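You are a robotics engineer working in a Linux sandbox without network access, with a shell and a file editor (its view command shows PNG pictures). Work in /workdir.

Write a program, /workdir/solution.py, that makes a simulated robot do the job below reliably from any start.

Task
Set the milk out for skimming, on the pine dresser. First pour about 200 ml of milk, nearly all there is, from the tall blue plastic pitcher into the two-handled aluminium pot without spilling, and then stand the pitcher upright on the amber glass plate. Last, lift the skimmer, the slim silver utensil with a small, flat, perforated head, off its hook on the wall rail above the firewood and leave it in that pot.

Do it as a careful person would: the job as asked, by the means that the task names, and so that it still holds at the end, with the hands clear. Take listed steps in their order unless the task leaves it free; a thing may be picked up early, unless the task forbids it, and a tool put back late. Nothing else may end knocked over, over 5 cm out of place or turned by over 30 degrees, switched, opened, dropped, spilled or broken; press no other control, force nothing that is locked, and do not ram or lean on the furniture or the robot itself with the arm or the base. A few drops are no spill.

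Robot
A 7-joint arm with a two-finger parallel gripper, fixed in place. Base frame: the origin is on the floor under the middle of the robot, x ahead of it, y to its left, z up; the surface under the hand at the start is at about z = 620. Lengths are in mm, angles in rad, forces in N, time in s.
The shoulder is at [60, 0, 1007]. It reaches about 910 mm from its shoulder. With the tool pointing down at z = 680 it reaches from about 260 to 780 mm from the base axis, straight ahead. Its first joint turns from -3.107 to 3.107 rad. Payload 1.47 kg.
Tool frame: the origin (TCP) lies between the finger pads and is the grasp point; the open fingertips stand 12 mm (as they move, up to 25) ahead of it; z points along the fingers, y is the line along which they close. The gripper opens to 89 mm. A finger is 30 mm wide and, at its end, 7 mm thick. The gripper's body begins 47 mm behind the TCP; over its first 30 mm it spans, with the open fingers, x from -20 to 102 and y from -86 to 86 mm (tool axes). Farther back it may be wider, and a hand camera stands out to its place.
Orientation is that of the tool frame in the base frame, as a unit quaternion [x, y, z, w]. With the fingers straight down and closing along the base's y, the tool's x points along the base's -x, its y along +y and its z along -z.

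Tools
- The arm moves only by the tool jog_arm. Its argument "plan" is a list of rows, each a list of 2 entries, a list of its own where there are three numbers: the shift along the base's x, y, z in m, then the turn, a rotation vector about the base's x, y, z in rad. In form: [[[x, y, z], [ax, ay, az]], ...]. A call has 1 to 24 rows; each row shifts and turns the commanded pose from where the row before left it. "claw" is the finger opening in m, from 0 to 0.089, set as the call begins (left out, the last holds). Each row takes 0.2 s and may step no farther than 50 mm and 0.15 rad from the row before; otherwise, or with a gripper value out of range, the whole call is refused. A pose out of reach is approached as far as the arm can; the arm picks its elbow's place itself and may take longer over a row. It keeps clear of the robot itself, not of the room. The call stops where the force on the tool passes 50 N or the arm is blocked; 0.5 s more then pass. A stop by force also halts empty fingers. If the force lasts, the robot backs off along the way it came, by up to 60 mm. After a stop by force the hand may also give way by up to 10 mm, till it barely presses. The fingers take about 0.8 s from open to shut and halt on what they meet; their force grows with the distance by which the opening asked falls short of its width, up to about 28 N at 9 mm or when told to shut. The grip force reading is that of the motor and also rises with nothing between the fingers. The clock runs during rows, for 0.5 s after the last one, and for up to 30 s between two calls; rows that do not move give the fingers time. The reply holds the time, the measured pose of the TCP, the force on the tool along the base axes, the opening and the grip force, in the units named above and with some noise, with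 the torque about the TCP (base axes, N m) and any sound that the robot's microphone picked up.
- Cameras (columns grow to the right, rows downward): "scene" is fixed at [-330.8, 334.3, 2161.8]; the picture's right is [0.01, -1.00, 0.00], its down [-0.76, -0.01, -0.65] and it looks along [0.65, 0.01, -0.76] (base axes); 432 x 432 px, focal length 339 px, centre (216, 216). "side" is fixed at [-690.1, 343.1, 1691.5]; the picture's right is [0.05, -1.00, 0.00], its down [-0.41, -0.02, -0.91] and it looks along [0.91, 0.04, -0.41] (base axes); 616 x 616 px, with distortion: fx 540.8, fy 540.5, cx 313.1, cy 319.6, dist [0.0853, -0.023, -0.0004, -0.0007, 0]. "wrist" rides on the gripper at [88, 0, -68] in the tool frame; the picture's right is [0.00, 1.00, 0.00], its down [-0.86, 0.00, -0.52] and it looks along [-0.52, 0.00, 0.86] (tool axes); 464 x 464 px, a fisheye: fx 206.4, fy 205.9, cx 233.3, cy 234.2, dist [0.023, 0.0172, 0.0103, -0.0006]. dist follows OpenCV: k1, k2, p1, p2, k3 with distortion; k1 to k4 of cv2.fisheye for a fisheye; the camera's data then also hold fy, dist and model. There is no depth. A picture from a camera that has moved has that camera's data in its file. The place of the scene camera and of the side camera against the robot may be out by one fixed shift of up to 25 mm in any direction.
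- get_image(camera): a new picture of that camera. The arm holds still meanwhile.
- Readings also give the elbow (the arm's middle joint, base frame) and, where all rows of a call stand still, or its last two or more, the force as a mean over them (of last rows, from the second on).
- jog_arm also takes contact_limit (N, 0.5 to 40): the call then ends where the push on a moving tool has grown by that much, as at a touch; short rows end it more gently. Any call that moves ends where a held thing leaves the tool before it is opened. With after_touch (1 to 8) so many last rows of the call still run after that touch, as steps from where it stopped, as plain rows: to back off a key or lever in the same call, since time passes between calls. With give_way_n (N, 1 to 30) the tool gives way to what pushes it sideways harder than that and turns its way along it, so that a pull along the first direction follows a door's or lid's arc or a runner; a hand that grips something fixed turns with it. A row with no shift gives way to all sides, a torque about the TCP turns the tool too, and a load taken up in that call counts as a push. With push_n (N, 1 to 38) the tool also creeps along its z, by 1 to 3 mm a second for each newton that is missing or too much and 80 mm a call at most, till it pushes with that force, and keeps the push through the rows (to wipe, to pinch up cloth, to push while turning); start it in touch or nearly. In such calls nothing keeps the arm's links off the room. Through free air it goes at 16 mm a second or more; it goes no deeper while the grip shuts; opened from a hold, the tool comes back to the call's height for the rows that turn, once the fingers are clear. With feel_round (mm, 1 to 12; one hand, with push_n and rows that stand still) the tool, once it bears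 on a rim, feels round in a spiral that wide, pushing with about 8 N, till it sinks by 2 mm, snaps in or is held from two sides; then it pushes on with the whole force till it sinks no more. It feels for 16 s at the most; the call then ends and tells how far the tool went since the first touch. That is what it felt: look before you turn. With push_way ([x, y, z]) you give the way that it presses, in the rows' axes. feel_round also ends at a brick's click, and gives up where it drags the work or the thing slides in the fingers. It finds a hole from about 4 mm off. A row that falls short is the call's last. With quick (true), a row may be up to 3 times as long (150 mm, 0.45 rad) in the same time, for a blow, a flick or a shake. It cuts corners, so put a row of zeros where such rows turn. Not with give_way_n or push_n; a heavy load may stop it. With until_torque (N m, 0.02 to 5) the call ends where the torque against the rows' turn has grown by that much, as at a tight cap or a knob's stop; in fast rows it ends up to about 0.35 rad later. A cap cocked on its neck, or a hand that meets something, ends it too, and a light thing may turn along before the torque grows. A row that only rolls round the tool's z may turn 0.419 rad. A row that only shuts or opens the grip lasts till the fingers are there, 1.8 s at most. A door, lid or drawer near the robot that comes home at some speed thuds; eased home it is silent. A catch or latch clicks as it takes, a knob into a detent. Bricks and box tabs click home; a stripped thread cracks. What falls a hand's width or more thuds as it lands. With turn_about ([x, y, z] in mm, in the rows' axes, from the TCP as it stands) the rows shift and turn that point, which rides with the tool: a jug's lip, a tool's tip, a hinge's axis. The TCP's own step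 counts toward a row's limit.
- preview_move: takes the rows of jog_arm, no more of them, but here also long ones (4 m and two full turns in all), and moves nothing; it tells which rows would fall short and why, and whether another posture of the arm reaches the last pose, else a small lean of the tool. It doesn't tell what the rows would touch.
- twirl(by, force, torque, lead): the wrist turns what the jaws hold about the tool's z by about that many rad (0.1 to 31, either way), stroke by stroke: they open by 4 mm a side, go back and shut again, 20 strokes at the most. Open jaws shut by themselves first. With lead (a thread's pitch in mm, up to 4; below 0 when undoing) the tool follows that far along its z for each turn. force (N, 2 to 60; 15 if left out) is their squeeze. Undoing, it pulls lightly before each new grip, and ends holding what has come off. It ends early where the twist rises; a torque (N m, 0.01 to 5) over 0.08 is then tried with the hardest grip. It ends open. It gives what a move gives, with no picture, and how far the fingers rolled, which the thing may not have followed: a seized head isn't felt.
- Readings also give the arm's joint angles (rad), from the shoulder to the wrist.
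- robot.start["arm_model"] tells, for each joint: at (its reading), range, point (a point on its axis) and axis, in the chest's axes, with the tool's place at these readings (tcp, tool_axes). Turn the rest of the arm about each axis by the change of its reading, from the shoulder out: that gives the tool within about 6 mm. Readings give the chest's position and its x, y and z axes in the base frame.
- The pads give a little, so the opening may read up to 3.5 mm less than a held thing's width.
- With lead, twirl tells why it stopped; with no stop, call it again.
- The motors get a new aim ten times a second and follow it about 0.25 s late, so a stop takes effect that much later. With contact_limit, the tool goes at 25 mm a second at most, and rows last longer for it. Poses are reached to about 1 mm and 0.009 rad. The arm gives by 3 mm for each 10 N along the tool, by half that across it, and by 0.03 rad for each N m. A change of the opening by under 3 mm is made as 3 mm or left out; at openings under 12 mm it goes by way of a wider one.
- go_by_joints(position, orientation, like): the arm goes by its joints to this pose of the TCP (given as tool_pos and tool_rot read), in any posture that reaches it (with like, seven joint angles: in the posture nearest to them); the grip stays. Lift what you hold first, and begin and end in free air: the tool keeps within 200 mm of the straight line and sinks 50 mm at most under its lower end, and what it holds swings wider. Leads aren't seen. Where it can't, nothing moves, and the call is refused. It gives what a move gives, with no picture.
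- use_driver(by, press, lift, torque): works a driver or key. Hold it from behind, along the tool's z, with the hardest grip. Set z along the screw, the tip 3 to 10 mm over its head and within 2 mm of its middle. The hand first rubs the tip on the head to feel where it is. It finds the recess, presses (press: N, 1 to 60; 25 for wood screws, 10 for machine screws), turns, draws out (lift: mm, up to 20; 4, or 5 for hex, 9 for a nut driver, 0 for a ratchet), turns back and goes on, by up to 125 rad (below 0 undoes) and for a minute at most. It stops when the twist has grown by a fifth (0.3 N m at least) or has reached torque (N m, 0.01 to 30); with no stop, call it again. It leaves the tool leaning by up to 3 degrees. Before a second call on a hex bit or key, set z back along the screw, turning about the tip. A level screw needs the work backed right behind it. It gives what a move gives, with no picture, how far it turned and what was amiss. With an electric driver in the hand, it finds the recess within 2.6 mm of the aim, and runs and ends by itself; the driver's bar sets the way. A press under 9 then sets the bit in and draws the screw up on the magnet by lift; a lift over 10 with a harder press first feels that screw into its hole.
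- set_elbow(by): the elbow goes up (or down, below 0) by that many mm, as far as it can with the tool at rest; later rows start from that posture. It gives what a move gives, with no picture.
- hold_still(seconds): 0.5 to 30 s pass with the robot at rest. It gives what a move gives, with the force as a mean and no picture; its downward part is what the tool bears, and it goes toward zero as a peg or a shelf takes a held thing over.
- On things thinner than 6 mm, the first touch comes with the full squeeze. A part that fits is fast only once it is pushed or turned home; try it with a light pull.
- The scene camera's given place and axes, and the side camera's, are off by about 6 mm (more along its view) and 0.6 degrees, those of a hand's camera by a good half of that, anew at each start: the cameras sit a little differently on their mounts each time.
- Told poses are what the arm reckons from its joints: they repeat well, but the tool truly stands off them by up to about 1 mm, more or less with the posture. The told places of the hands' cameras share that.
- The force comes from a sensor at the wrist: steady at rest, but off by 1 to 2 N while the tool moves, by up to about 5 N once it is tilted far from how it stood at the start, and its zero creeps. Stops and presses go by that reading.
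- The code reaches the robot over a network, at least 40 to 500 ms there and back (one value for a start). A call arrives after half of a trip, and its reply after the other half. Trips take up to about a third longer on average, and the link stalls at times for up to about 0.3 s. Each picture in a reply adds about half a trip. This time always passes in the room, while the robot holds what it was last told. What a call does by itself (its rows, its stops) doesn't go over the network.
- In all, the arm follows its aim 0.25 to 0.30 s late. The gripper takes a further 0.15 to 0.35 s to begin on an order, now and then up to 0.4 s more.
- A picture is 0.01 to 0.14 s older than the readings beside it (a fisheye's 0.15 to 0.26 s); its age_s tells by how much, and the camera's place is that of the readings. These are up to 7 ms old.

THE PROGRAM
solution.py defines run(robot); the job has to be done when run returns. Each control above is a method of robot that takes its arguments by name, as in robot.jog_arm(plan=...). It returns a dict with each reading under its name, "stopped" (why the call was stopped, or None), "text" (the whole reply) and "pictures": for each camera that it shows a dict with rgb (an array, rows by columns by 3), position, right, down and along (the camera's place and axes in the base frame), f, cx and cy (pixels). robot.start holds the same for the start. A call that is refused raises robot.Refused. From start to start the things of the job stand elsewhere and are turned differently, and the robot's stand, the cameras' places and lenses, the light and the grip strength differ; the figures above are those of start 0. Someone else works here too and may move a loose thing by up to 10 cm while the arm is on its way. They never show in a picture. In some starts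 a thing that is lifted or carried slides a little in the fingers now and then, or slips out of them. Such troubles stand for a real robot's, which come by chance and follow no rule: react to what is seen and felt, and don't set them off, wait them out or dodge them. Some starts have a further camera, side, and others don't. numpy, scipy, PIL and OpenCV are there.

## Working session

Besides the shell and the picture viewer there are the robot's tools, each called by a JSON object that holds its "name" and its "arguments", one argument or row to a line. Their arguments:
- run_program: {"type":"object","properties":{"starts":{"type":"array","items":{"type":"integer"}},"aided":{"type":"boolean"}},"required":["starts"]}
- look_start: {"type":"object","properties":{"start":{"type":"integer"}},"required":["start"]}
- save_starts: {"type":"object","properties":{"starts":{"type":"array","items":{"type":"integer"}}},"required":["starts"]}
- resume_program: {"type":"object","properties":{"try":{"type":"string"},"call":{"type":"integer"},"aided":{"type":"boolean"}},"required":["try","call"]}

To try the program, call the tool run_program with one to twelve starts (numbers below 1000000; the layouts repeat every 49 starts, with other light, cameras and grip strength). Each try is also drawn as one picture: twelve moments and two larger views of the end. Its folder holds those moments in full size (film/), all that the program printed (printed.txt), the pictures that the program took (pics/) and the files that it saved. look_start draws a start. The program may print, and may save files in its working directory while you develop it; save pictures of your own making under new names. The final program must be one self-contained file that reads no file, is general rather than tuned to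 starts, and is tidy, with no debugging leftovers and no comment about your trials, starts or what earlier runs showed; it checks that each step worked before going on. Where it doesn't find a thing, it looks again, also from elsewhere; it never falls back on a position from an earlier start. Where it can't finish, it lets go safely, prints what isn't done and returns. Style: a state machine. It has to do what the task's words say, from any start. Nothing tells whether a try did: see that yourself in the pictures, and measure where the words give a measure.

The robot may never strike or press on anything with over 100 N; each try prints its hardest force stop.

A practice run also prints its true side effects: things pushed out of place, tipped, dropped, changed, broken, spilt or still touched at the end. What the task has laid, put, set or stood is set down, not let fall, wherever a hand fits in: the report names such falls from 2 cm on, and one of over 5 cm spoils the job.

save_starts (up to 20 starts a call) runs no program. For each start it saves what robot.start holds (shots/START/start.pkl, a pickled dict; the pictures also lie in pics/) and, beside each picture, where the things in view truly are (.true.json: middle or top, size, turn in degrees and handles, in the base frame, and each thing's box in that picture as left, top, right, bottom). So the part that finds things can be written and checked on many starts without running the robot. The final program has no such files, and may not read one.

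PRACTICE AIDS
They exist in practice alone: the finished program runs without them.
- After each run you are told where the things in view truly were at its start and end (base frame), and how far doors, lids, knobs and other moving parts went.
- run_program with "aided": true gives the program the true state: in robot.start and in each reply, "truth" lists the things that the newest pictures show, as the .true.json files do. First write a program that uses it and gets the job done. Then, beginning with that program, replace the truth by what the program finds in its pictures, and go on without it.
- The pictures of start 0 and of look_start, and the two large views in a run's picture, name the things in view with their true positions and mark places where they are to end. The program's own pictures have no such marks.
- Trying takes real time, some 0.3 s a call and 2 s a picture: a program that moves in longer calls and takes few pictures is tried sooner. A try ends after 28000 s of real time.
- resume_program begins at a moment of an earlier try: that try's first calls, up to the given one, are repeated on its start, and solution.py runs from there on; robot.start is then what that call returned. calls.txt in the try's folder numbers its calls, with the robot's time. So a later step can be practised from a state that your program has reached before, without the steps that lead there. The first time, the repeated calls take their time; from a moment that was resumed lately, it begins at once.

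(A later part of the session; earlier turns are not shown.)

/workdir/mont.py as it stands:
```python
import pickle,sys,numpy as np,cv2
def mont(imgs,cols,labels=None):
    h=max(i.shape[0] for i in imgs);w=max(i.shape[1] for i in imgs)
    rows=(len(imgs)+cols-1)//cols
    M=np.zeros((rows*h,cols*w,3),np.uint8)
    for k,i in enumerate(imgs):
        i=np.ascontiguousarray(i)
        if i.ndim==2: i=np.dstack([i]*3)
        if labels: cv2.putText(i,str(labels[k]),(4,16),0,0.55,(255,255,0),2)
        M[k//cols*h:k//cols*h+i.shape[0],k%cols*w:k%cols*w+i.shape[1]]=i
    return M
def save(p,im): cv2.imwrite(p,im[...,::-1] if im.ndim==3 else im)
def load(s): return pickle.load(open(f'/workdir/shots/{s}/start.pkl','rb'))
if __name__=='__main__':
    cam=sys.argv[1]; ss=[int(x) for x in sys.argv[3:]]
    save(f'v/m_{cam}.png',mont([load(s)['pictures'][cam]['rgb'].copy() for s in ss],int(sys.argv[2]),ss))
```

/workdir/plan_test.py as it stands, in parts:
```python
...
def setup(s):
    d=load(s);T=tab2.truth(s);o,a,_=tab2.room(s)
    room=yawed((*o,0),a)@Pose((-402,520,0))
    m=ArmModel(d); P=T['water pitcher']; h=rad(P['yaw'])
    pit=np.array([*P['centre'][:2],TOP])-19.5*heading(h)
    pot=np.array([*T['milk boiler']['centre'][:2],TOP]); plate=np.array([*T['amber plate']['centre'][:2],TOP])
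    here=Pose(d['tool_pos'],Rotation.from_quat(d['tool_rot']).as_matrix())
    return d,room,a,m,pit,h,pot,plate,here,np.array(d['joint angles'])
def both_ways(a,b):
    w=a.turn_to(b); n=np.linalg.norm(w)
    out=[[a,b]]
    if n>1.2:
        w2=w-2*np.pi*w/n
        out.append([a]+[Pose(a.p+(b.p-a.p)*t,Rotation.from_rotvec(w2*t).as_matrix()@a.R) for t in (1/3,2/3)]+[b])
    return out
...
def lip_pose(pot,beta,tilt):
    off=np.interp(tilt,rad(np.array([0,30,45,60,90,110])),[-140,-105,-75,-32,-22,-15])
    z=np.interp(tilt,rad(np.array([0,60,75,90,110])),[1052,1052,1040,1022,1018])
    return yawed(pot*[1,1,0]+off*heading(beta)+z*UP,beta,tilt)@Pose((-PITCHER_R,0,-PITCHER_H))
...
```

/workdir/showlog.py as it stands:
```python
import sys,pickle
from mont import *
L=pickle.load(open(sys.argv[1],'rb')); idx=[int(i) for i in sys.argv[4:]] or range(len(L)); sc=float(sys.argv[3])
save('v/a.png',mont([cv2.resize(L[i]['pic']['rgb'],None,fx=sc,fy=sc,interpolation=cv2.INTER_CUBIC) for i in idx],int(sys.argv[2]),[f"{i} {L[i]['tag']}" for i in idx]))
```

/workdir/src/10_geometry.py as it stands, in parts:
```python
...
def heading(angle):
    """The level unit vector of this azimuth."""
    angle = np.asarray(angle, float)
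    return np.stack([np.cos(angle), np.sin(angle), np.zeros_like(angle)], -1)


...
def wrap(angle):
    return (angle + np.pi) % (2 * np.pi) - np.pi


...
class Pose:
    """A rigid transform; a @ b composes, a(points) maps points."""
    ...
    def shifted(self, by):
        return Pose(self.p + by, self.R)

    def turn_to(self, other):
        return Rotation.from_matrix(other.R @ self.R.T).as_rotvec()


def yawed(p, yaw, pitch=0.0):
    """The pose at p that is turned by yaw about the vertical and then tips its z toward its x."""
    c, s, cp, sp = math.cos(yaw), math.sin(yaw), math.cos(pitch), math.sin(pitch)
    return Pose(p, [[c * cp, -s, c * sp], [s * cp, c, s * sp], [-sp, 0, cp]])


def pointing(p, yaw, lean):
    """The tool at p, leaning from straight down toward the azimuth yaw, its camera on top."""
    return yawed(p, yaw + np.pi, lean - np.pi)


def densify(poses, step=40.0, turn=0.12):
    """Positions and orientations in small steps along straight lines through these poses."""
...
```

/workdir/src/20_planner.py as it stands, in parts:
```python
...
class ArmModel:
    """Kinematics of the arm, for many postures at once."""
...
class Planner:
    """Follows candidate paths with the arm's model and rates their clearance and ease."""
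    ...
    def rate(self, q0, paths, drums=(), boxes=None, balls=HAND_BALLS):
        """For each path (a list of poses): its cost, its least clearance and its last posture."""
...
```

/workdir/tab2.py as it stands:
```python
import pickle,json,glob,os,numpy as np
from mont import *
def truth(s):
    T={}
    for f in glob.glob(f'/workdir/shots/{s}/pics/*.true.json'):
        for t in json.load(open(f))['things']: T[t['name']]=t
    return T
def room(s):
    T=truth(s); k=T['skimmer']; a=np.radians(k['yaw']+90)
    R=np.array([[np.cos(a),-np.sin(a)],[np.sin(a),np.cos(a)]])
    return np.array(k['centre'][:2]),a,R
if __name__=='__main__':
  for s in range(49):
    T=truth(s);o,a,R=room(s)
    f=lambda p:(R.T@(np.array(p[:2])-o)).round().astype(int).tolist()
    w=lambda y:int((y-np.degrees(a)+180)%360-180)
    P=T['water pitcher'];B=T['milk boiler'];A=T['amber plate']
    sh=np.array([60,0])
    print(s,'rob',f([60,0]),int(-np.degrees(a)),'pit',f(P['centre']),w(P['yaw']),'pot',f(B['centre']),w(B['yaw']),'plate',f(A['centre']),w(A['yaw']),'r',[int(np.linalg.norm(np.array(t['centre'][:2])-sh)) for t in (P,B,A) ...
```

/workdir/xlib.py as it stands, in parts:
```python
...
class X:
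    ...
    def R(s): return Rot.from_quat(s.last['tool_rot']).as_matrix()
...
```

```bash
cd /workdir; cat > plan_test2.py <<'E'
from plan_test import *
for s in [int(x) for x in sys.argv[1:]] or range(49):
    t0=time.time()
    d,room,a,m,pit,h,pot,plate,here,q=setup(s); pl=Planner(m,room)
    drums=[(pot,POT_R,TOP,TOP+POT_H),(pot,POT_HANDLE_R,955,990),(plate,PLATE_R+5,TOP,TOP+PLATE_H)]
    view=pointing(room((40,250,1180)),a+rad(20),rad(40))
    c,g,Q=pl.rate(q,both_ways(here,view),drums); i=c.argmin(); q=Q[i]
    hover=pointing(pit+260*UP,a+rad(50),0)
    c,g,Q=pl.rate(q,[[view,hover]],drums); q=Q[0]
    cands=[];paths=[]
    for gam in (90,-90,120,-120,150,-150):
        grip=yawed((0,0,0),rad(gam))@yawed((PITCHER_R-1,0,PITCHER_H-20),np.sign(gam)*-np.pi/2,np.pi)
        assert grip.R[0,0]<0
        for b in range(-180,180,15):
          for lat in (0,20):
            beta=a+rad(b); aim=pot-lat*heading(a)
            P=[lip_pose(aim,beta,rad(t))@grip for t in (0,15,30,45,60,75,90,100)]
            for way,ap in enumerate(both_ways(hover,P[0])):
                paths.append(ap+P[1:]); cands.append((gam,b,lat,way))
    c,g,Q=pl.rate(q,paths,drums); c+=np.array([x[2] for x in cands])*0.05
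    out=f'{s} {room.inv()(pot)[:2].round()} '
    for gam in (90,-90,120,-120,150,-150):
        idx=[i for i,x in enumerate(cands) if x[0]==gam]; i=idx[np.argmin(c[idx])]
        out+=f'| {cands[i][1]},{cands[i][2]} c{min(c[i],99):.1f} g{g[i]:.0f} '
    print(out)
E
python3 plan_test2.py
```

```text
0 [203.  92.] | 60,20 c99.0 g-6 | -75,0 c99.0 g-7 | 75,20 c4.2 g24 | -75,0 c2.2 g24 | 90,20 c6.8 g13 | -90,20 c5.8 g13 
1 [160. 131.] | 120,0 c99.0 g-7 | -90,0 c99.0 g-7 | 75,20 c99.0 g24 | -60,0 c99.0 g24 | 90,20 c99.0 g35 | -90,0 c99.0 g35 
2 [224. 112.] | 105,0 c99.0 g-7 | -75,0 c99.0 g-7 | 75,0 c99.0 g-6 | -90,0 c99.0 g21 | 75,20 c99.0 g-14 | -90,20 c99.0 g-9 
3 [218. 166.] | 90,20 c99.0 g-6 | -105,0 c99.0 g-7 | 105,20 c99.0 g7 | -90,0 c99.0 g24 | 60,0 c99.0 g-18 | -90,0 c99.0 g-23 
4 [235.  77.] | 90,0 c99.0 g-7 | -75,0 c99.0 g-7 | 90,20 c3.9 g24 | -90,20 c3.3 g24 | 90,20 c99.0 g-20 | -90,20 c99.0 g-20 
5 [ 91. 132.] | 135,0 c99.0 g-7 | -60,0 c99.0 g-7 | 120,0 c99.0 g24 | -45,0 c99.0 g24 | 105,0 c99.0 g37 | -60,0 c99.0 g49 
6 [183.  89.] | -90,20 c99.0 g-11 | 90,0 c99.0 g-8 | 90,20 c99.0 g24 | -60,20 c99.0 g24 | 105,20 c99.0 g5 | -45,0 c99.0 g-12 
7 [123.  92.] | -60,0 c99.0 g-7 | -60,0 c99.0 g-7 | 105,20 c20.5 g24 | -45,0 c17.6 g24 | 90,20 c16.6 g36 | -90,0 c99.0 g47 
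8 [234.  84.] | 90,0 c99.0 g-7 | -60,0 c99.0 g-7 | 90,20 c5.9 g17 | -90,20 c3.5 g24 | 90,20 c99.0 g-19 | -90,20 c99.0 g-19 
9 [98. 74.] | -60,0 c99.0 g-7 | 105,0 c99.0 g-7 | 60,0 c5.3 g24 | -30,0 c11.3 g24 | 105,0 c7.1 g34 | -105,0 c2.6 g41 
10 [119. 119.] | 135,0 c99.0 g-7 | -75,0 c99.0 g-7 | 105,0 c2.3 g24 | -75,0 c2.2 g24 | 105,0 c1.6 g33 | -60,0 c0.2 g49 
11 [189.  89.] | 75,0 c99.0 g-7 | -105,0 c99.0 g-7 | -90,20 c10.0 g10 | -105,20 c9.4 g16 | 90,20 c12.8 g26 | -90,20 c9.9 g26 
12 [176.  86.] | -90,0 c99.0 g-7 | -75,0 c99.0 g-7 | 75,0 c3.3 g24 | -75,0 c2.2 g24 | 75,20 c2.2 g30 | -90,20 c1.3 g39 
13 [241. 150.] | 90,0 c99.0 g-7 | -75,0 c99.0 g-7 | 90,20 c4.7 g24 | -90,20 c4.0 g24 | 90,20 c99.0 g-26 | -75,20 c99.0 g-28 
14 [232.  67.] | 105,0 c99.0 g-7 | -90,0 c99.0 g-7 | 90,20 c3.3 g24 | -90,20 c3.3 g24 | 90,20 c99.0 g-17 | -90,20 c99.0 g-17 
15 [198.  90.] | 105,20 c99.0 g-6 | -60,0 c99.0 g-7 | 90,0 c99.0 g24 | -90,0 c99.0 g24 | 105,0 c99.0 g-21 | -75,20 c99.0 g10 
16 [86. 78.] | 120,0 c99.0 g-7 | -75,0 c99.0 g-7 | 120,0 c2.3 g24 | -75,0 c2.2 g24 | 105,0 c0.5 g37 | -60,0 c0.2 g49 
17 [141.  70.] | -90,20 c99.0 g-11 | -105,0 c99.0 g-7 | -105,20 c99.0 g6 | -90,0 c99.0 g24 | 60,0 c99.0 g9 | -75,0 c99.0 g38 
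18 [130. 119.] | 135,0 c99.0 g-7 | 105,0 c99.0 g-7 | 120,20 c3.3 g24 | -90,0 c2.3 g24 | 105,0 c1.0 g33 | -90,0 c0.3 g49 
19 [196. 100.] | 105,0 c99.0 g-7 | -105,0 c99.0 g-7 | 90,0 c9.0 g24 | -90,0 c2.7 g24 | 90,20 c14.3 g19 | -60,20 c20.7 g6 
20 [179. 128.] | 90,20 c99.0 g-6 | -75,20 c99.0 g-6 | -90,20 c99.0 g20 | -75,20 c19.5 g24 | 75,0 c99.0 g9 | -60,20 c19.9 g17 
21 [72. 95.] | 135,0 c99.0 g-7 | 120,0 c99.0 g-7 | 120,0 c2.4 g24 | -30,0 c2.4 g24 | 120,0 c1.6 g28 | -60,0 c0.5 g49 
22 [112.  63.] | 105,0 c99.0 g-7 | -30,0 c99.0 g-7 | 105,0 c99.0 g24 | -60,0 c99.0 g24 | 105,0 c99.0 g36 | -60,0 c99.0 g49 
23 [148.  65.] | -90,0 c99.0 g-7 | -90,0 c99.0 g-7 | 90,0 c2.3 g24 | -90,0 c2.2 g24 | 90,0 c0.4 g39 | -90,0 c0.2 g47 
24 [166. 170.] | -90,20 c99.0 g-11 | -120,0 c99.0 g-7 | -75,0 c99.0 g-28 | -120,0 c99.0 g-30 | -75,0 c99.0 g-10 | -120,20 c99.0 g-32 
25 [115. 197.] | -105,0 c99.0 g-7 | -150,20 c99.0 g-12 | -60,20 c99.0 g2 | 105,20 c7.3 g19 | -75,20 c99.0 g48 | -105,0 c99.0 g25 
26 [174. 102.] | -90,0 c99.0 g-7 | -120,20 c99.0 g-6 | -90,20 c7.3 g20 | -105,20 c6.3 g24 | 90,20 c14.3 g37 | -90,0 c5.5 g21 
27 [114. 102.] | -60,0 c99.0 g-7 | -75,0 c99.0 g-7 | 60,0 c2.6 g24 | -75,0 c2.2 g24 | 60,0 c0.5 g37 | -75,0 c0.1 g49 
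28 [127. 152.] | -45,0 c99.0 g-52 | 120,20 c99.0 g-20 | -90,20 c9.5 g20 | -135,0 c99.0 g-30 | -75,0 c99.0 g32 | -105,0 c9.0 g15 
29 [251. 113.] | 90,0 c99.0 g-7 | -75,0 c99.0 g-7 | 90,20 c7.1 g9 | -90,20 c5.4 g14 | 75,20 c99.0 g-34 | -60,20 c99.0 g-34 
30 [142. 110.] | -75,0 c99.0 g-7 | -90,0 c99.0 g-7 | 105,0 c2.3 g24 | -90,0 c2.3 g24 | 90,0 c0.5 g37 | -90,0 c0.2 g49 
31 [126.  83.] | -75,0 c99.0 g-7 | -75,0 c99.0 g-7 | 75,0 c2.6 g24 | 90,0 c3.0 g24 | 90,0 c1.6 g37 | -90,0 c0.5 g49 
32 [158.  89.] | 120,0 c99.0 g-7 | -75,0 c99.0 g-7 | 105,20 c3.3 g24 | -75,0 c2.3 g24 | 90,0 c1.2 g37 | -90,0 c0.5 g37 
33 [ 91. 123.] | 135,0 c99.0 g-7 | 120,0 c99.0 g-7 | 120,0 c2.3 g24 | -45,0 c2.3 g24 | 105,20 c1.7 g36 | -75,0 c0.3 g49 
34 [ 92. 167.] | 135,20 c99.0 g-6 | -105,20 c99.0 g-6 | 120,0 c99.0 g24 | -45,0 c99.0 g24 | 105,20 c99.0 g37 | -75,0 c99.0 g49 
35 [133.  71.] | -75,0 c99.0 g-7 | -75,0 c99.0 g-7 | 60,0 c2.5 g24 | -75,0 c2.2 g24 | 75,0 c0.6 g39 | -90,0 c0.2 g49 
36 [ 99. 109.] | -75,0 c99.0 g-7 | -75,0 c99.0 g-7 | 120,0 c2.4 g24 | -45,0 c3.0 g24 | 105,0 c1.1 g35 | -90,0 c0.4 g49 
37 [224.  78.] | 105,0 c99.0 g-7 | -75,0 c99.0 g-7 | 90,20 c3.5 g23 | -90,0 c2.7 g22 | 90,20 c99.0 g-9 | -90,20 c99.0 g-9 
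38 [123. 141.] | 105,0 c99.0 g-7 | -135,20 c99.0 g-6 | 75,20 c13.4 g24 | -90,0 c99.0 g24 | -60,0 c99.0 g-6 | -90,0 c99.0 g49 
39 [240.  96.] | 105,0 c99.0 g-7 | -135,0 c99.0 g-99 | 105,0 c99.0 g-15 | -135,20 c99.0 g-99 | -90,0 c99.0 g-41 | -120,20 c99.0 g-80 
40 [195.  80.] | 105,20 c99.0 g-6 | -75,0 c99.0 g-7 | 90,0 c3.0 g24 | -90,0 c2.3 g24 | 90,20 c4.7 g20 | -90,20 c4.0 g20 
41 [106.  90.] | -90,0 c99.0 g-7 | 105,0 c99.0 g-7 | 90,0 c99.0 g24 | -90,0 c99.0 g24 | 90,0 c99.0 g34 | -90,0 c99.0 g49 
42 [83. 99.] | 135,0 c99.0 g-7 | 120,0 c99.0 g-7 | 105,0 c2.3 g24 | -75,0 c2.2 g24 | 105,0 c0.5 g37 | -75,0 c0.2 g49 
43 [102. 112.] | 135,0 c99.0 g-7 | 120,0 c99.0 g-7 | 120,0 c2.3 g24 | -75,0 c2.3 g24 | 105,0 c0.6 g37 | -75,0 c0.2 g49 
44 [133.  63.] | 120,0 c99.0 g-7 | -90,0 c99.0 g-7 | 105,0 c2.3 g24 | -75,0 c2.3 g24 | 105,0 c1.2 g31 | -75,0 c0.2 g49 
45 [246. 105.] | 105,0 c99.0 g-7 | -75,0 c99.0 g-7 | 90,20 c4.3 g19 | -90,20 c4.2 g19 | -90,20 c99.0 g-27 | -90,20 c99.0 g-31 
46 [212. 130.] | 105,0 c99.0 g-7 | -75,0 c99.0 g-7 | 90,20 c3.6 g24 | -90,0 c2.3 g24 | 90,20 c99.0 g4 | -90,20 c99.0 g4 
47 [176.  93.] | -90,0 c99.0 g-7 | -90,0 c99.0 g-7 | 75,0 c2.4 g24 | -90,0 c2.3 g24 | 75,20 c2.3 g30 | -90,20 c1.4 g39 
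48 [157.  88.] | -75,0 c99.0 g-7 | -75,0 c99.0 g-7 | 75,0 c3.3 g24 | -75,0 c2.2 g24 | 75,20 c1.3 g42 | -90,0 c0.4 g38 
```

```bash
cd /workdir; cat > exp_common.py <<'E'

import pickle
np.set_printoptions(precision=2,suppress=True,linewidth=170)
class X:
    def __init__(s,robot):
        s.r=robot; s.last=robot.start; s.log=[]
        T={t['name']:t for t in robot.start['truth']}
        k=T['skimmer']; s.a=rad(k['yaw']+90); s.room=yawed((*k['centre'][:2],0),s.a)@Pose((-402,520,0))
        P=T['water pitcher']; s.h=rad(P['yaw']); s.pit=np.array([*P['centre'][:2],TOP])-19.5*heading(s.h)
        s.pot=np.array([*T['milk boiler']['centre'][:2],TOP]); s.plate=np.array([*T['amber plate']['centre'][:2],TOP])
        s.pl=Planner(ArmModel(robot.start),s.room)
        s.drums=[(s.pot,POT_R,TOP,TOP+POT_H),(s.pot,POT_HANDLE_R,955,990),(s.plate,PLATE_R+5,TOP,TOP+PLATE_H)]
    @property
    def pose(s): return Pose(s.last['tool_pos'],Rotation.from_quat(s.last['tool_rot']).as_matrix())
    @property
    def q(s): return np.array(s.last['joint angles'])
    def go(s,path,step=40,turn=0.12,rest=0,**k):
        p,R=densify([s.pose]+path,step,turn)
        rows=[[((p[i+1]-p[i])/1000).tolist(),Rotation.from_matrix(R[i+1]@R[i].T).as_rotvec().tolist()] for i in range(len(p)-1)]+[[[0,0,0],[0,0,0]]]*rest
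        for i in range(0,len(rows),24):
            s.last=s.r.jog_arm(plan=rows[i:i+24],**k)
            if s.last['stopped']: print('STOP',s.last['stopped']); break
        s.say('go err %s %.3f'%(s.pose.p-path[-1].p,np.linalg.norm(s.pose.turn_to(path[-1]))))
    def say(s,tag):
        r=s.last; print(tag,'t',r['t'],'F',r.get('mean force',r['wrist_force']),'M',r['ft_torque'],'w',r['gripper_width'],r['grasp_force'],{k:v for k,v in r.items() if k not in ('stopped','text','t','tool_pos','tool_rot','wrist_force','ft_torque','gripper_width','grasp_force','joint angles','elbow',"joints allow a turn about the tool's z of",'chest position','chest axes','truth','pictures','mean force')} or '')
    def grip(s,w): s.last=s.r.jog_arm(plan=[[[0,0,0],[0,0,0]]]*7,claw=w/1000); s.say('grip')
    def hold(s,t=1.5,tag='hold'): s.last=s.r.hold_still(seconds=t); s.say(tag)
    def snap(s,cam='wrist',tag='',name='water pitcher'):
        r=s.r.get_image(camera=cam); pic=r['pictures'][cam]
        s.log.append(dict(tag=tag,cam=cam,pic=pic,p=s.pose.p,R=s.pose.R,q=s.q,truth=r.get('truth'),w=s.last['gripper_width']))
        for t in r.get('truth',[]):
            if t['name']==name: print('   truth',tag,{k:v for k,v in t.items() if k not in('name','box','size')},'in tool',s.pose.inv()(t['centre']))
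        pickle.dump(s.log,open('log.pkl','wb')); return pic
def both_ways(a,b):
    w=a.turn_to(b); n=np.linalg.norm(w)
    out=[[a,b]]
    if n>1.2:
        w2=w-2*np.pi*w/n
        out.append([a]+[Pose(a.p+(b.p-a.p)*t,Rotation.from_rotvec(w2*t).as_matrix()@a.R) for t in (1/3,2/3)]+[b])
    return out
def lip_pose(pot,beta,tilt):
    off=np.interp(tilt,rad(np.array([0,30,45,60,90,110])),[-140,-105,-75,-32,-22,-15])
    z=np.interp(tilt,rad(np.array([0,60,75,90,110])),[1052,1052,1042,1028,1028])
    return yawed(pot*[1,1,0]+off*heading(beta)+z*UP,beta,tilt)@Pose((-PITCHER_R,0,-PITCHER_H))
def best(x,paths,cands=None,**k):
    c,g,Q=x.pl.rate(x.q,paths,x.drums,**k); i=c.argmin(); print('plan',cands[i] if cands else i,c[i].round(1),x.pl.details[i]); assert c[i]<500; return i
E
cat > body.py <<'E'
def run(robot):
    x=X(robot); a=x.a
    view=pointing(x.room((40,250,1180)),a+rad(20),rad(40))
    P=both_ways(x.pose,view); x.go(P[best(x,P)][1:]); x.snap(tag='view')
    cands=[];paths=[]
    for rel in range(-180,180,20):
      for gam in (120,-120):
        if abs(rel)<55 or abs(wrap(rad(rel+gam)))<rad(45): continue
        grip=yawed((0,0,0),rad(gam))@yawed((PITCHER_R-1,0,PITCHER_H-20),np.sign(gam)*-np.pi/2,np.pi)
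        G=yawed(x.pit,x.h+rad(rel))@grip
        for ap in both_ways(x.pose,G.shifted(55*UP)):
          for b in (-105,-90,-75,-60):
            P=[lip_pose(x.pot,a+rad(b),rad(t))@grip for t in (0,15,30,45,60,75,90,100)]
            for cr in both_ways(G.shifted(47*UP),P[0]):
                paths.append(ap+[G]+cr+P[1:]); cands.append((rel,gam,b,len(ap),len(cr)))
    i=best(x,paths,cands); rel,gam,b,n1,n2=cands[i]; path=paths[i]
    grip=yawed((0,0,0),rad(gam))@yawed((PITCHER_R-1,0,PITCHER_H-20),np.sign(gam)*-np.pi/2,np.pi)
    print('expected centre in tool',grip.inv()(yawed((0,0,0),-rad(rel))((19.5,0,70))))
    x.go(path[1:n1],claw=0.05); x.hold(); x.snap(tag='pre')
    x.go([path[n1]],step=15); x.hold(); x.grip(0); x.snap(tag='gripped')
    x.go([path[n1+1]],step=10); x.hold(); x.hold(); x.snap(tag='lifted')
    x.go(path[n1+2:n1+1+n2],step=20,turn=0.1); x.hold(); x.snap(tag='staged')
    L=lambda t:lip_pose(x.pot,a+rad(b),rad(t))@grip
    x.go([L(t) for t in (15,30,45,55)],step=20,turn=0.06); x.hold(); x.hold(); x.snap(tag='55')
    for t in (62,66,69,72,75,78,81,84,87,90,95):
        x.go([L(t)],turn=0.015); x.snap(tag=str(t)); x.hold(1.0,'tilt %d'%t); x.hold(1.5,'tilt %d'%t)
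    x.snap('side'); x.snap('scene')
    x.go([L(t) for t in (90,75,60,55)],step=20,turn=0.06); x.hold(); x.hold()
    x.go([L(t) for t in (45,30,15,0)],step=20,turn=0.08); x.hold(); x.snap(tag='back')
    x.go(path[n1+1:n1+n2][::-1],step=20,turn=0.1); x.hold()
    x.go([path[n1].shifted(8*UP)],step=15); x.go([path[n1].shifted(-8*UP)],step=3,contact_limit=3); x.hold()
    x.grip(50); x.go([path[n1-1]]); x.hold(); x.snap(tag='end')
E
cat src/10*.py src/20*.py exp_common.py body.py > solution.py
```

```text
(no output)
```

{"name": "run_program", "arguments": {
  "starts": [10],
  "aided": true
}}

```text
start 10: the program ran to its end; ended at 139 s after 81 calls; force stops 0; side effects: none; picture: runs/005_start10/film.png
truly, at the start (base frame, mm): water pitcher middle [353.0, 404.0, 935.0], turned 108.0 degrees; milk boiler middle [393.0, 209.0, 930.0], turned 6.0 degrees; amber plate middle [600.0, 418.0, 877.0], turned 90.0 degrees; skimmer middle [676.0, -430.0, 1453.0], turned -90.0 degrees; enamel mug middle [644.0, 183.0, 1239.0], turned -90.0 degrees; enamel mug middle [644.0, 348.0, 1239.0], turned -91.0 degrees
truly, at the end (base frame, mm): water pitcher middle [353.0, 401.0, 935.0], turned 109.0 degrees; milk boiler middle [393.0, 209.0, 930.0], turned 6.0 degrees; amber plate middle [600.0, 418.0, 877.0], turned 90.0 degrees; skimmer middle [676.0, -430.0, 1453.0], turned -90.0 degrees; open tin of beeswax middle [400.0, 618.0, 876.0], turned 90.0 degrees; enamel mug middle [644.0, 348.0, 1239.0], turned -91.0 degrees; felt polishing pad middle [546.0, 669.0, 876.0]; enamel mug middle [646.0, 515.0, 1239.0], turned -90.0 degrees; enamel mug middle [644.0, 183.0, 1239.0], turned -90.0 degrees
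truly, parts that move: dresser top drawer slides from 0 (shut) to 304 (open) mm: 0 at the start, 0 to 0 on the way, 0 at the end
yaw': 173.0, 'tilt': 89, 'foot_top_z': [1023.0, 1168.0]} in tool [14.63 39.44 51.06]
tilt 90 t 98.5 F [-0.38, -1.25, 0.33] M [-0.35, -0.12, -0.18] w 5.0 27.2 
tilt 90 t 100.8 F [-0.41, -1.24, 0.38] M [-0.34, -0.11, -0.19] w 5.0 26.6 
go err [ 0.29 -0.05  0.34] 0.006 t 102.7 F [-0.2, -1.2, 0.7] M [-0.4, -0.14, -0.17] w 5.0 26.4 
   truth 95 {'centre': [350.0, 282.0, 1102.0], 'yaw': -88.0, 'tilt': 93, 'foot_top_z': [1027.0, 1177.0]} in tool [15.03 39.25 50.82]
tilt 95 t 104.9 F [-0.32, -1.11, 0.68] M [-0.4, -0.13, -0.16] w 5.0 27.2 
tilt 95 t 107.1 F [-0.32, -1.11, 0.65] M [-0.39, -0.12, -0.16] w 5.0 27.3 
   truth  {'centre': [350.0, 282.0, 1102.0], 'yaw': -88.0, 'tilt': 93, 'foot_top_z': [1027.0, 1177.0]} in tool [14.98 39.32 50.68]
   truth  {'centre': [350.0, 282.0, 1102.0], 'yaw': -88.0, 'tilt': 93, 'foot_top_z': [1027.0, 1177.0]} in tool [14.98 39.32 50.68]
go err [-0.03 -0.7  -0.16] 0.006 t 111.5 F [-0.6, -0.8, -0.2] M [-0.13, -0.08, -0.14] w 5.0 26.7 
hold t 113.7 F [-0.56, -0.99, -0.19] M [-0.12, -0.1, -0.17] w 5.0 27.2 
hold t 116.0 F [-0.55, -0.99, -0.19] M [-0.12, -0.08, -0.15] w 5.0 27.1 
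go err [ 0.3   0.76 -1.3 ] 0.008 t 119.8 F [-0.2, -0.2, -1.1] M [0.04, 0.02, 0.0] w 5.0 26.6 
hold t 122.0 F [-0.42, -0.25, -0.97] M [0.02, -0.04, 0.0] w 5.0 27.1 
   truth back {'centre': [288.0, 389.0, 981.0], 'yaw': 122.0, 'tilt': 2, 'foot_top_z': [908.0, 1053.0]} in tool [15.14 38.88 50.42]
go err [0.2  0.06 0.2 ] 0.002 t 124.1 F [-0.1, 0.0, -0.9] M [0.0, 0.02, -0.01] w 5.0 26.5 
hold t 126.4 F [-0.21, 0.1, -0.92] M [-0.01, 0.03, -0.01] w 5.0 27.3 
go err [-0.2  -0.14 -0.3 ] 0.005 t 127.8 F [0.0, 0.2, -0.8] M [-0.01, 0.04, -0.01] w 5.0 27.1 
STOP stopped in row 5: the force on the tool changed by as much as was asked; the commanded pose now lies on the row's line, as far along as the tool got
go err [0.1  0.36 9.1 ] 0.009 t 129.5 F [-0.2, -0.4, 0.3] M [0.06, 0.01, 0.0] w 5.0 26.6 {'stopped in row 5': "the force on the tool changed by as much as was asked; the commanded pose now lies on the row's line, as far along as the tool got"}
hold t 131.8 F [0.08, -0.3, 0.07] M [0.1, 0.05, 0.0] w 5.0 27.5 
grip t 134.8 F [-0.07, -0.21, -0.15] M [0.04, -0.01, 0.0] w 50.0 0.0 
go err [ 0.7  -1.04 -0.3 ] 0.007 t 135.9 F [0.1, 0.0, 0.0] M [0.0, 0.01, -0.01] w 50.0 0.2 
hold t 138.2 F [-0.33, -0.12, 0.07] M [-0.01, -0.08, -0.01] w 50.0 0.1 
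   truth end {'centre': [353.0, 401.0, 935.0], 'yaw': 109.0, 'tilt': 0, 'foot_top_z': [865.0, 1005.0]} in tool [ 14.4   39.99 104.47]
```

```bash
cd /workdir; grep -v '^go err' runs/005_start10/printed.txt | cut -c1-130 | sed "s/'centre'//;s/'foot_top_z'.*}//" | head -56; python3 showlog.py runs/005_start10/log.pkl 4 0.9 0 1 2 4 5 7 8 9 10 11 13 16
```

```text
plan 0 0.3 [165.2    0.77   0.12   0.     2.87]
   truth view {: [353.0, 404.0, 935.0], 'yaw': 108.0, 'tilt': 0,  in tool [-111.39  -45.19  
plan (-180, -120, -60, 2, 2) 1.1 [31.57  0.86  0.09  0.    2.89]
expected centre in tool [16.89 39.25 50.  ]
hold t 12.1 F [-0.07, 0.13, -0.04] M [-0.02, 0.01, -0.01] w 50.0 0.1 
   truth pre {: [353.0, 404.0, 935.0], 'yaw': 108.0, 'tilt': 0,  in tool [ 17.27  39.37 105.
hold t 16.3 F [-0.46, 0.24, -0.15] M [-0.05, -0.08, 0.02] w 50.0 0.0 
grip t 19.5 F [-0.76, 0.2, -0.09] M [0.03, -0.08, -0.01] w 6.1 27.9 
   truth gripped {: [354.0, 403.0, 935.0], 'yaw': 107.0, 'tilt': 0,  in tool [16.12 39.75 50
hold t 23.9 F [-0.34, 0.15, -3.09] M [0.01, 0.1, 0.0] w 6.1 28.0 
hold t 26.1 F [-0.34, 0.14, -3.09] M [0.0, 0.09, 0.0] w 6.1 27.5 
   truth lifted {: [353.0, 403.0, 981.0], 'yaw': 108.0, 'tilt': 0,  in tool [15.41 39.88 51.
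hold t 30.3 F [0.27, 0.3, -3.29] M [-0.1, 0.2, -0.01] w 6.1 27.6 
   truth staged {: [288.0, 389.0, 981.0], 'yaw': 119.0, 'tilt': 1,  in tool [15.54 39.17 50.
hold t 37.3 F [-0.19, -0.74, -2.6] M [-0.27, -0.02, -0.09] w 5.0 27.1 
hold t 39.6 F [-0.21, -0.76, -2.63] M [-0.24, 0.0, -0.09] w 5.0 26.8 
   truth 55 {: [321.0, 332.0, 1067.0], 'yaw': 122.0, 'tilt': 53,  in tool [14.93 39.42 50.66
   truth 62 {: [330.0, 318.0, 1077.0], 'yaw': 123.0, 'tilt': 61,  in tool [14.6  40.   51.28
tilt 62 t 44.6 F [0.21, -0.65, -2.32] M [-0.36, -0.03, -0.07] w 5.0 27.1 
tilt 62 t 46.9 F [0.19, -0.67, -2.3] M [-0.35, 0.0, -0.04] w 5.0 27.0 
   truth 66 {: [331.0, 314.0, 1081.0], 'yaw': 123.0, 'tilt': 65,  in tool [14.58 38.69 51.04
tilt 66 t 50.8 F [-0.57, -0.8, -2.36] M [-0.35, -0.07, -0.15] w 5.0 27.0 
tilt 66 t 53.1 F [-0.56, -0.78, -2.37] M [-0.33, -0.06, -0.16] w 5.0 26.9 
   truth 69 {: [332.0, 312.0, 1083.0], 'yaw': 124.0, 'tilt': 68,  in tool [14.5  39.28 50.76
tilt 69 t 56.8 F [-0.25, -1.33, -1.89] M [-0.37, -0.07, -0.13] w 5.0 27.1 
tilt 69 t 59.0 F [-0.25, -1.3, -1.9] M [-0.39, -0.08, -0.14] w 5.0 26.1 
   truth 72 {: [334.0, 309.0, 1086.0], 'yaw': 124.0, 'tilt': 71,  in tool [14.76 39.25 50.63
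tilt 72 t 62.7 F [-0.46, -0.97, -1.9] M [-0.42, -0.1, -0.17] w 5.0 26.8 
tilt 72 t 65.0 F [-0.46, -0.98, -1.87] M [-0.41, -0.08, -0.15] w 5.0 26.9 
   truth 75 {: [336.0, 306.0, 1090.0], 'yaw': 125.0, 'tilt': 74,  in tool [14.98 38.74 50.7
tilt 75 t 68.7 F [-0.71, -1.17, -1.72] M [-0.38, -0.08, -0.22] w 5.0 27.2 
tilt 75 t 71.0 F [-0.7, -1.17, -1.66] M [-0.41, -0.1, -0.2] w 5.0 26.8 
   truth 78 {: [337.0, 303.0, 1090.0], 'yaw': 125.0, 'tilt': 77,  in tool [14.23 39.14 51.3
tilt 78 t 74.7 F [-0.37, -1.13, -1.2] M [-0.38, -0.1, -0.18] w 5.0 26.6 
tilt 78 t 76.9 F [-0.37, -1.14, -1.1] M [-0.37, -0.08, -0.15] w 5.0 26.8 
   truth 81 {: [339.0, 299.0, 1092.0], 'yaw': 127.0, 'tilt': 79,  in tool [14.92 38.5  51.1
tilt 81 t 80.6 F [-0.73, -1.32, -0.37] M [-0.43, -0.14, -0.21] w 5.0 26.8 
tilt 81 t 82.9 F [-0.72, -1.31, -0.28] M [-0.41, -0.14, -0.23] w 5.0 27.3 
   truth 84 {: [342.0, 297.0, 1094.0], 'yaw': 133.0, 'tilt': 83,  in tool [15.19 39.26 50.7
tilt 84 t 86.6 F [-0.22, -1.41, -0.27] M [-0.37, -0.1, -0.18] w 5.0 27.1 
tilt 84 t 88.8 F [-0.22, -1.4, -0.18] M [-0.38, -0.1, -0.16] w 5.0 26.7 
   truth 87 {: [343.0, 293.0, 1094.0], 'yaw': 137.0, 'tilt': 86,  in tool [14.24 39.31 51.5
tilt 87 t 92.5 F [-0.38, -1.23, 0.25] M [-0.38, -0.12, -0.18] w 5.0 26.9 
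tilt 87 t 94.8 F [-0.38, -1.22, 0.31] M [-0.39, -0.13, -0.18] w 5.0 26.9 
   truth 90 {: [346.0, 289.0, 1096.0], 'yaw': 173.0, 'tilt': 89,  in tool [14.63 39.44 51.0
tilt 90 t 98.5 F [-0.38, -1.25, 0.33] M [-0.35, -0.12, -0.18] w 5.0 27.2 
tilt 90 t 100.8 F [-0.41, -1.24, 0.38] M [-0.34, -0.11, -0.19] w 5.0 26.6 
   truth 95 {: [350.0, 282.0, 1102.0], 'yaw': -88.0, 'tilt': 93,  in tool [15.03 39.25 50.8
tilt 95 t 104.9 F [-0.32, -1.11, 0.68] M [-0.4, -0.13, -0.16] w 5.0 27.2 
tilt 95 t 107.1 F [-0.32, -1.11, 0.65] M [-0.39, -0.12, -0.16] w 5.0 27.3 
   truth  {: [350.0, 282.0, 1102.0], 'yaw': -88.0, 'tilt': 93,  in tool [14.98 39.32 50.68]
   truth  {: [350.0, 282.0, 1102.0], 'yaw': -88.0, 'tilt': 93,  in tool [14.98 39.32 50.68]
hold t 113.7 F [-0.56, -0.99, -0.19] M [-0.12, -0.1, -0.17] w 5.0 27.2 
hold t 116.0 F [-0.55, -0.99, -0.19] M [-0.12, -0.08, -0.15] w 5.0 27.1 
hold t 122.0 F [-0.42, -0.25, -0.97] M [0.02, -0.04, 0.0] w 5.0 27.1 
   truth back {: [288.0, 389.0, 981.0], 'yaw': 122.0, 'tilt': 2,  in tool [15.14 38.88 50.42
```

View /workdir/v/a.png

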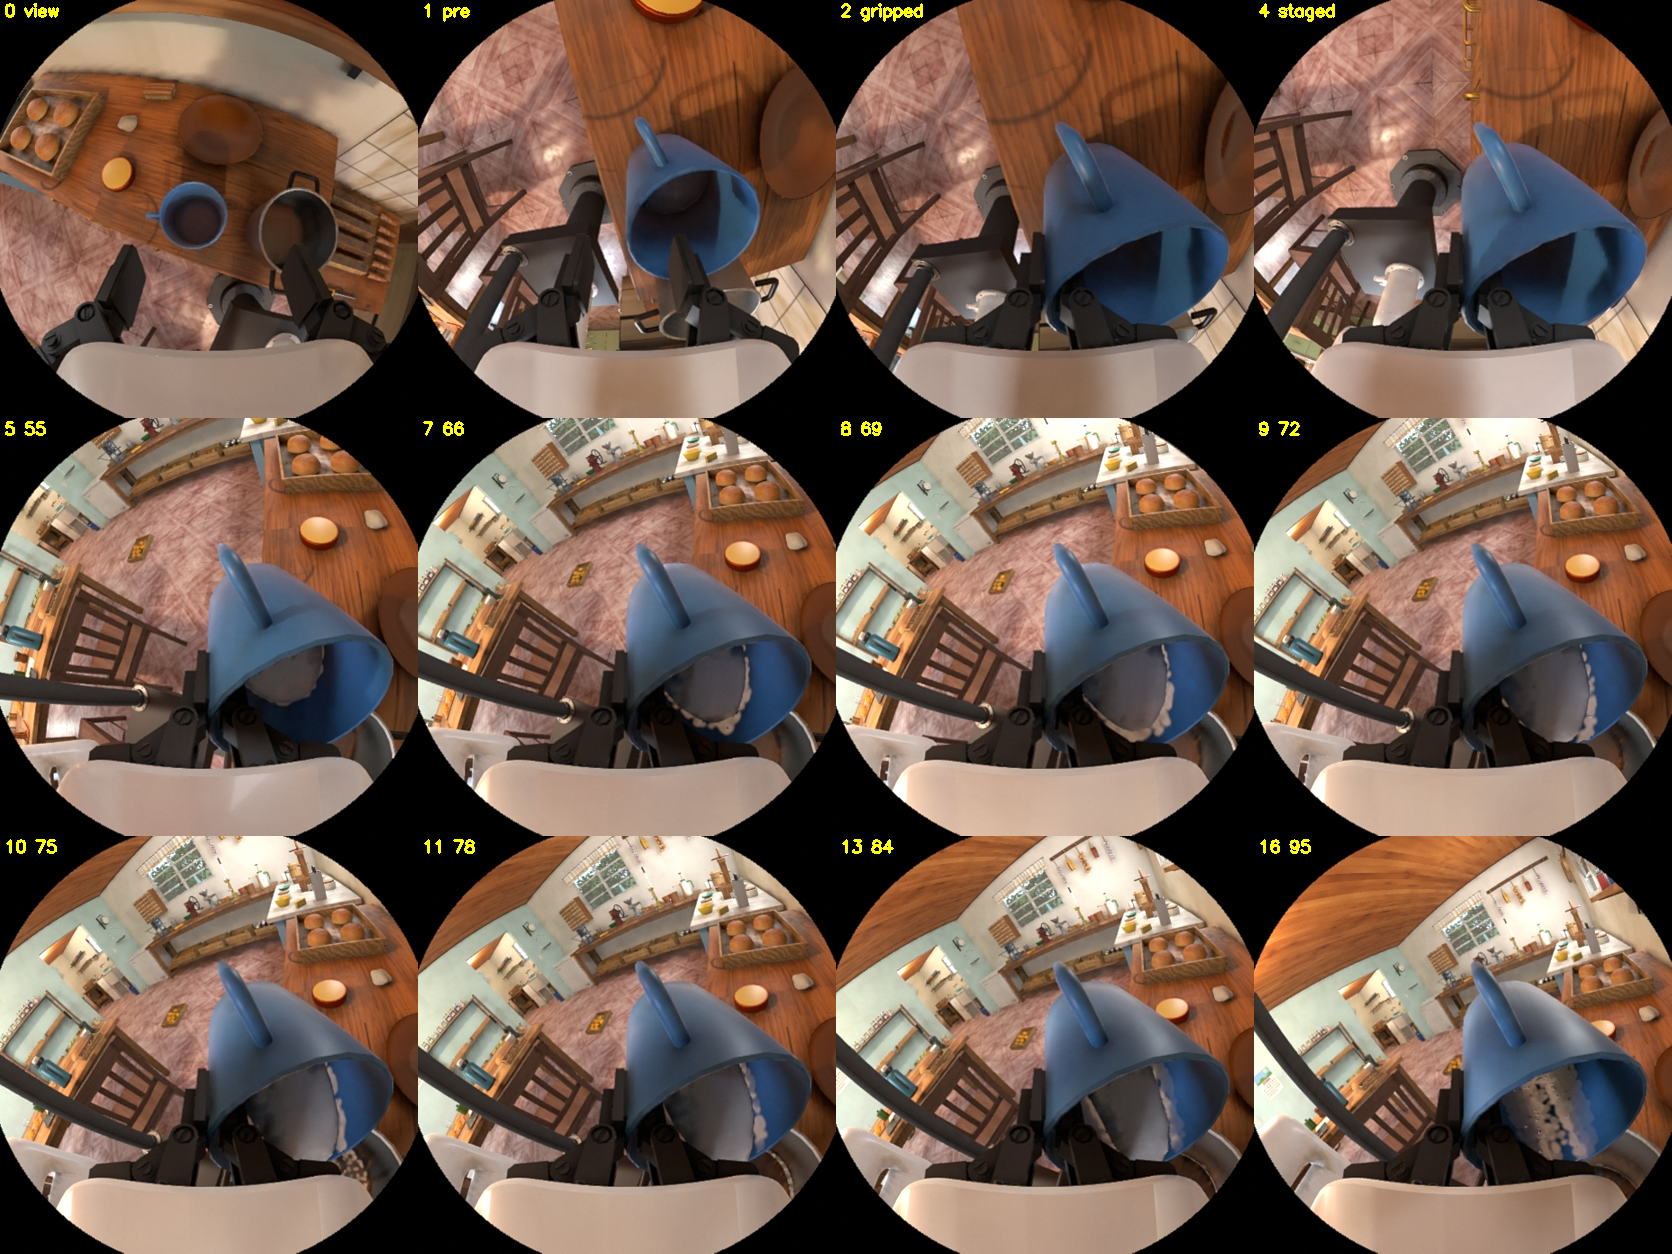

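View /workdir/runs/005_start10/film.png

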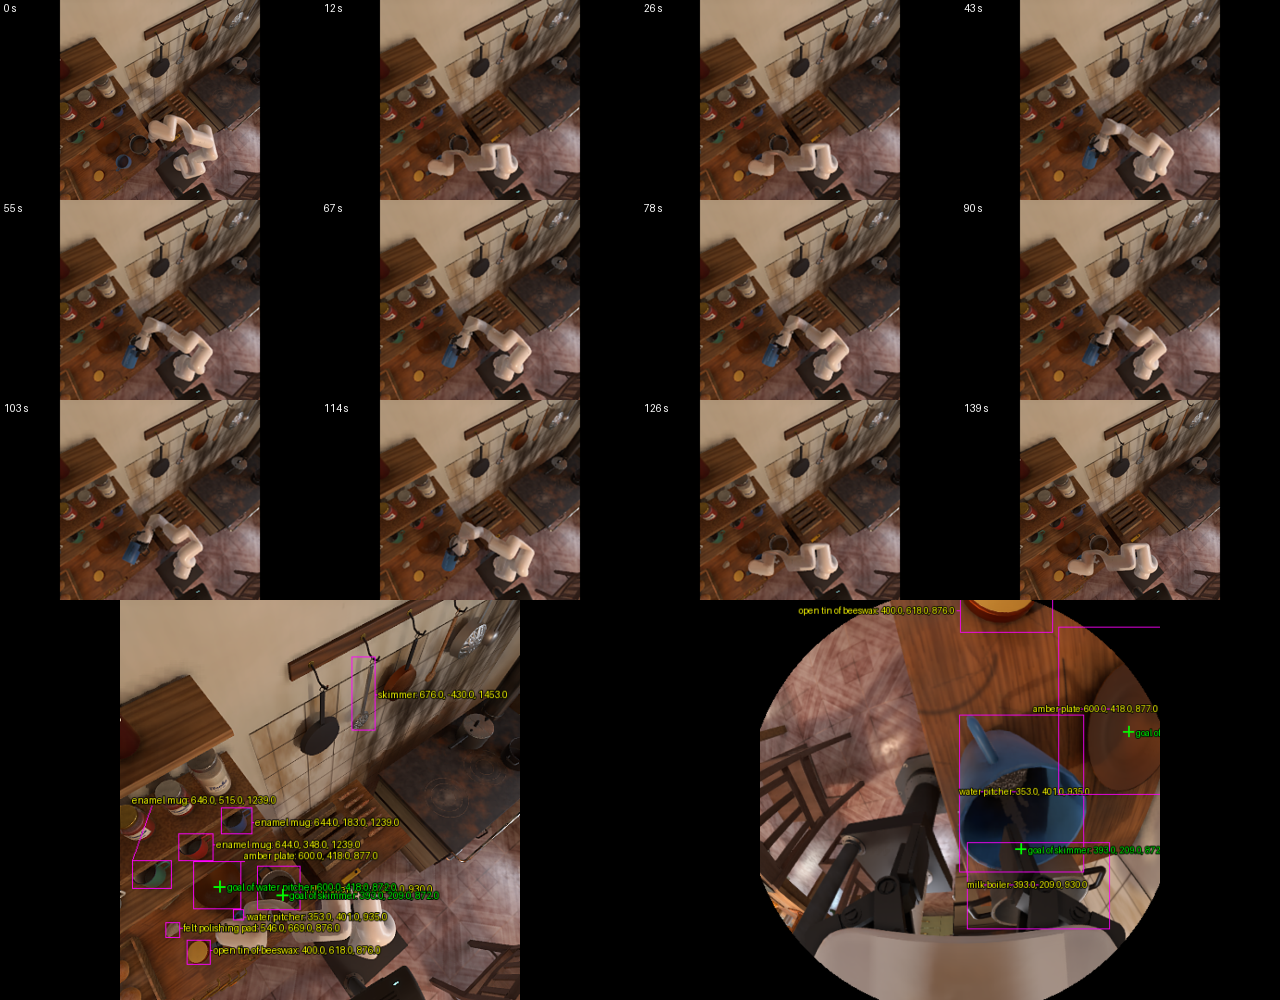

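```bash
cd /workdir
sed -n 8,22p runs/005_start10/calls.txt | tr '\n' ';'
cat > body.py <<'E'
def run(robot):
    from types import SimpleNamespace
    x=X.__new__(X); x.r=robot; x.last=robot.start; x.log=[]
    P=x.pose
    def mv(d):
        x.last=robot.jog_arm(plan=[[[v/1000 for v in d],[0,0,0]]])
    def rd(t=0.6):
        x.last=robot.hold_still(seconds=t); return x.last['mean force']
    for name,d in (('down',(0,0,-5)),('up',(0,0,5)),('x',(5,0,0)),('up20',(0,0,20))):
        out=[]
        for i in range(6):
            mv([-v for v in d]); mv(d); out.append(rd())
        print(name,np.array(out).T.tolist())
    print('still',[rd()[2] for i in range(6)])
    out=[]
    for i in range(8):
        x.last=robot.jog_arm(plan=[[[0,0,0.002*(-1)**i],[0,0,0]]]+[[[0,0,0],[0,0,0]]]*5); out.append(x.last['mean force'][2])
    print('in call',out)
    print('long',[rd(20)[2] for i in range(5)])
E
cat src/10*.py src/20*.py exp_common.py body.py > solution.py
```

```text
8 19.5 s jog_arm;9 19.7 s get_image;10 21.6 s jog_arm;11 23.9 s hold_still;12 26.1 s hold_still;13 26.4 s get_image;14 28.1 s jog_arm;15 30.3 s hold_still;16 30.6 s get_image;17 35.1 s jog_arm;18 37.3 s hold_still;19 39.6 s hold_still;20 39.8 s get_image;21 42.5 s jog_arm;22 42.8 s get_image;
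```

{"name": "resume_program", "arguments": {
  "try": "runs/005_start10",
  "call": 15
}}

```text
start 10: the program ran to its end; ended at 238 s after 91 calls; force stops 0; side effects: water pitcher is still touched; picture: runs/006_start10/film.png
truly, at the start (base frame, mm): water pitcher middle [353.0, 404.0, 935.0], turned 108.0 degrees; milk boiler middle [393.0, 209.0, 930.0], turned 6.0 degrees; amber plate middle [600.0, 418.0, 877.0], turned 90.0 degrees; skimmer middle [676.0, -430.0, 1453.0], turned -90.0 degrees; enamel mug middle [644.0, 183.0, 1239.0], turned -90.0 degrees; enamel mug middle [644.0, 348.0, 1239.0], turned -91.0 degrees
truly, at the end (base frame, mm): water pitcher middle [288.0, 388.0, 981.0], turned 121.0 degrees; milk boiler middle [393.0, 209.0, 930.0], turned 6.0 degrees; amber plate middle [600.0, 418.0, 877.0], turned 90.0 degrees; skimmer middle [676.0, -430.0, 1453.0], turned -90.0 degrees; open tin of beeswax middle [400.0, 618.0, 876.0], turned 90.0 degrees; enamel mug middle [644.0, 348.0, 1239.0], turned -91.0 degrees; felt polishing pad middle [546.0, 669.0, 876.0]
truly, parts that move: dresser top drawer slides from 0 (shut) to 304 (open) mm: 0 at the start, 0 to 0 on the way, 0 at the end
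down [[-0.42, -0.06, -0.21, -0.25, -0.07, -0.31], [0.27, -0.12, 0.37, 0.34, 0.18, 0.4], [-3.49, -3.07, -2.96, -2.84, -3.18, -3.31]]
up [[0.22, -0.17, -0.34, -0.02, -0.23, 0.08], [0.03, 0.04, 0.5, -0.18, 0.09, 0.32], [-3.29, -3.21, -3.11, -3.54, -3.19, -3.22]]
x [[-0.12, -0.14, -0.56, -0.36, -0.42, -0.03], [0.11, 0.19, 0.03, 0.31, 0.39, -0.06], [-3.06, -3.22, -2.98, -3.25, -2.64, -2.98]]
up20 [[-0.15, -0.42, 0.02, -0.26, -0.05, -0.01], [0.27, 0.1, 0.54, 0.27, 0.24, -0.44], [-3.55, -3.06, -3.59, -3.36, -3.25, -3.57]]
still [-3.59, -3.57, -3.58, -3.58, -3.59, -3.57]
in call [-3.45, -3.45, -3.49, -2.9, -3.32, -3.03, -3.83, -3.4]
long [-3.29, -3.28, -3.27, -3.32, -3.29]
```

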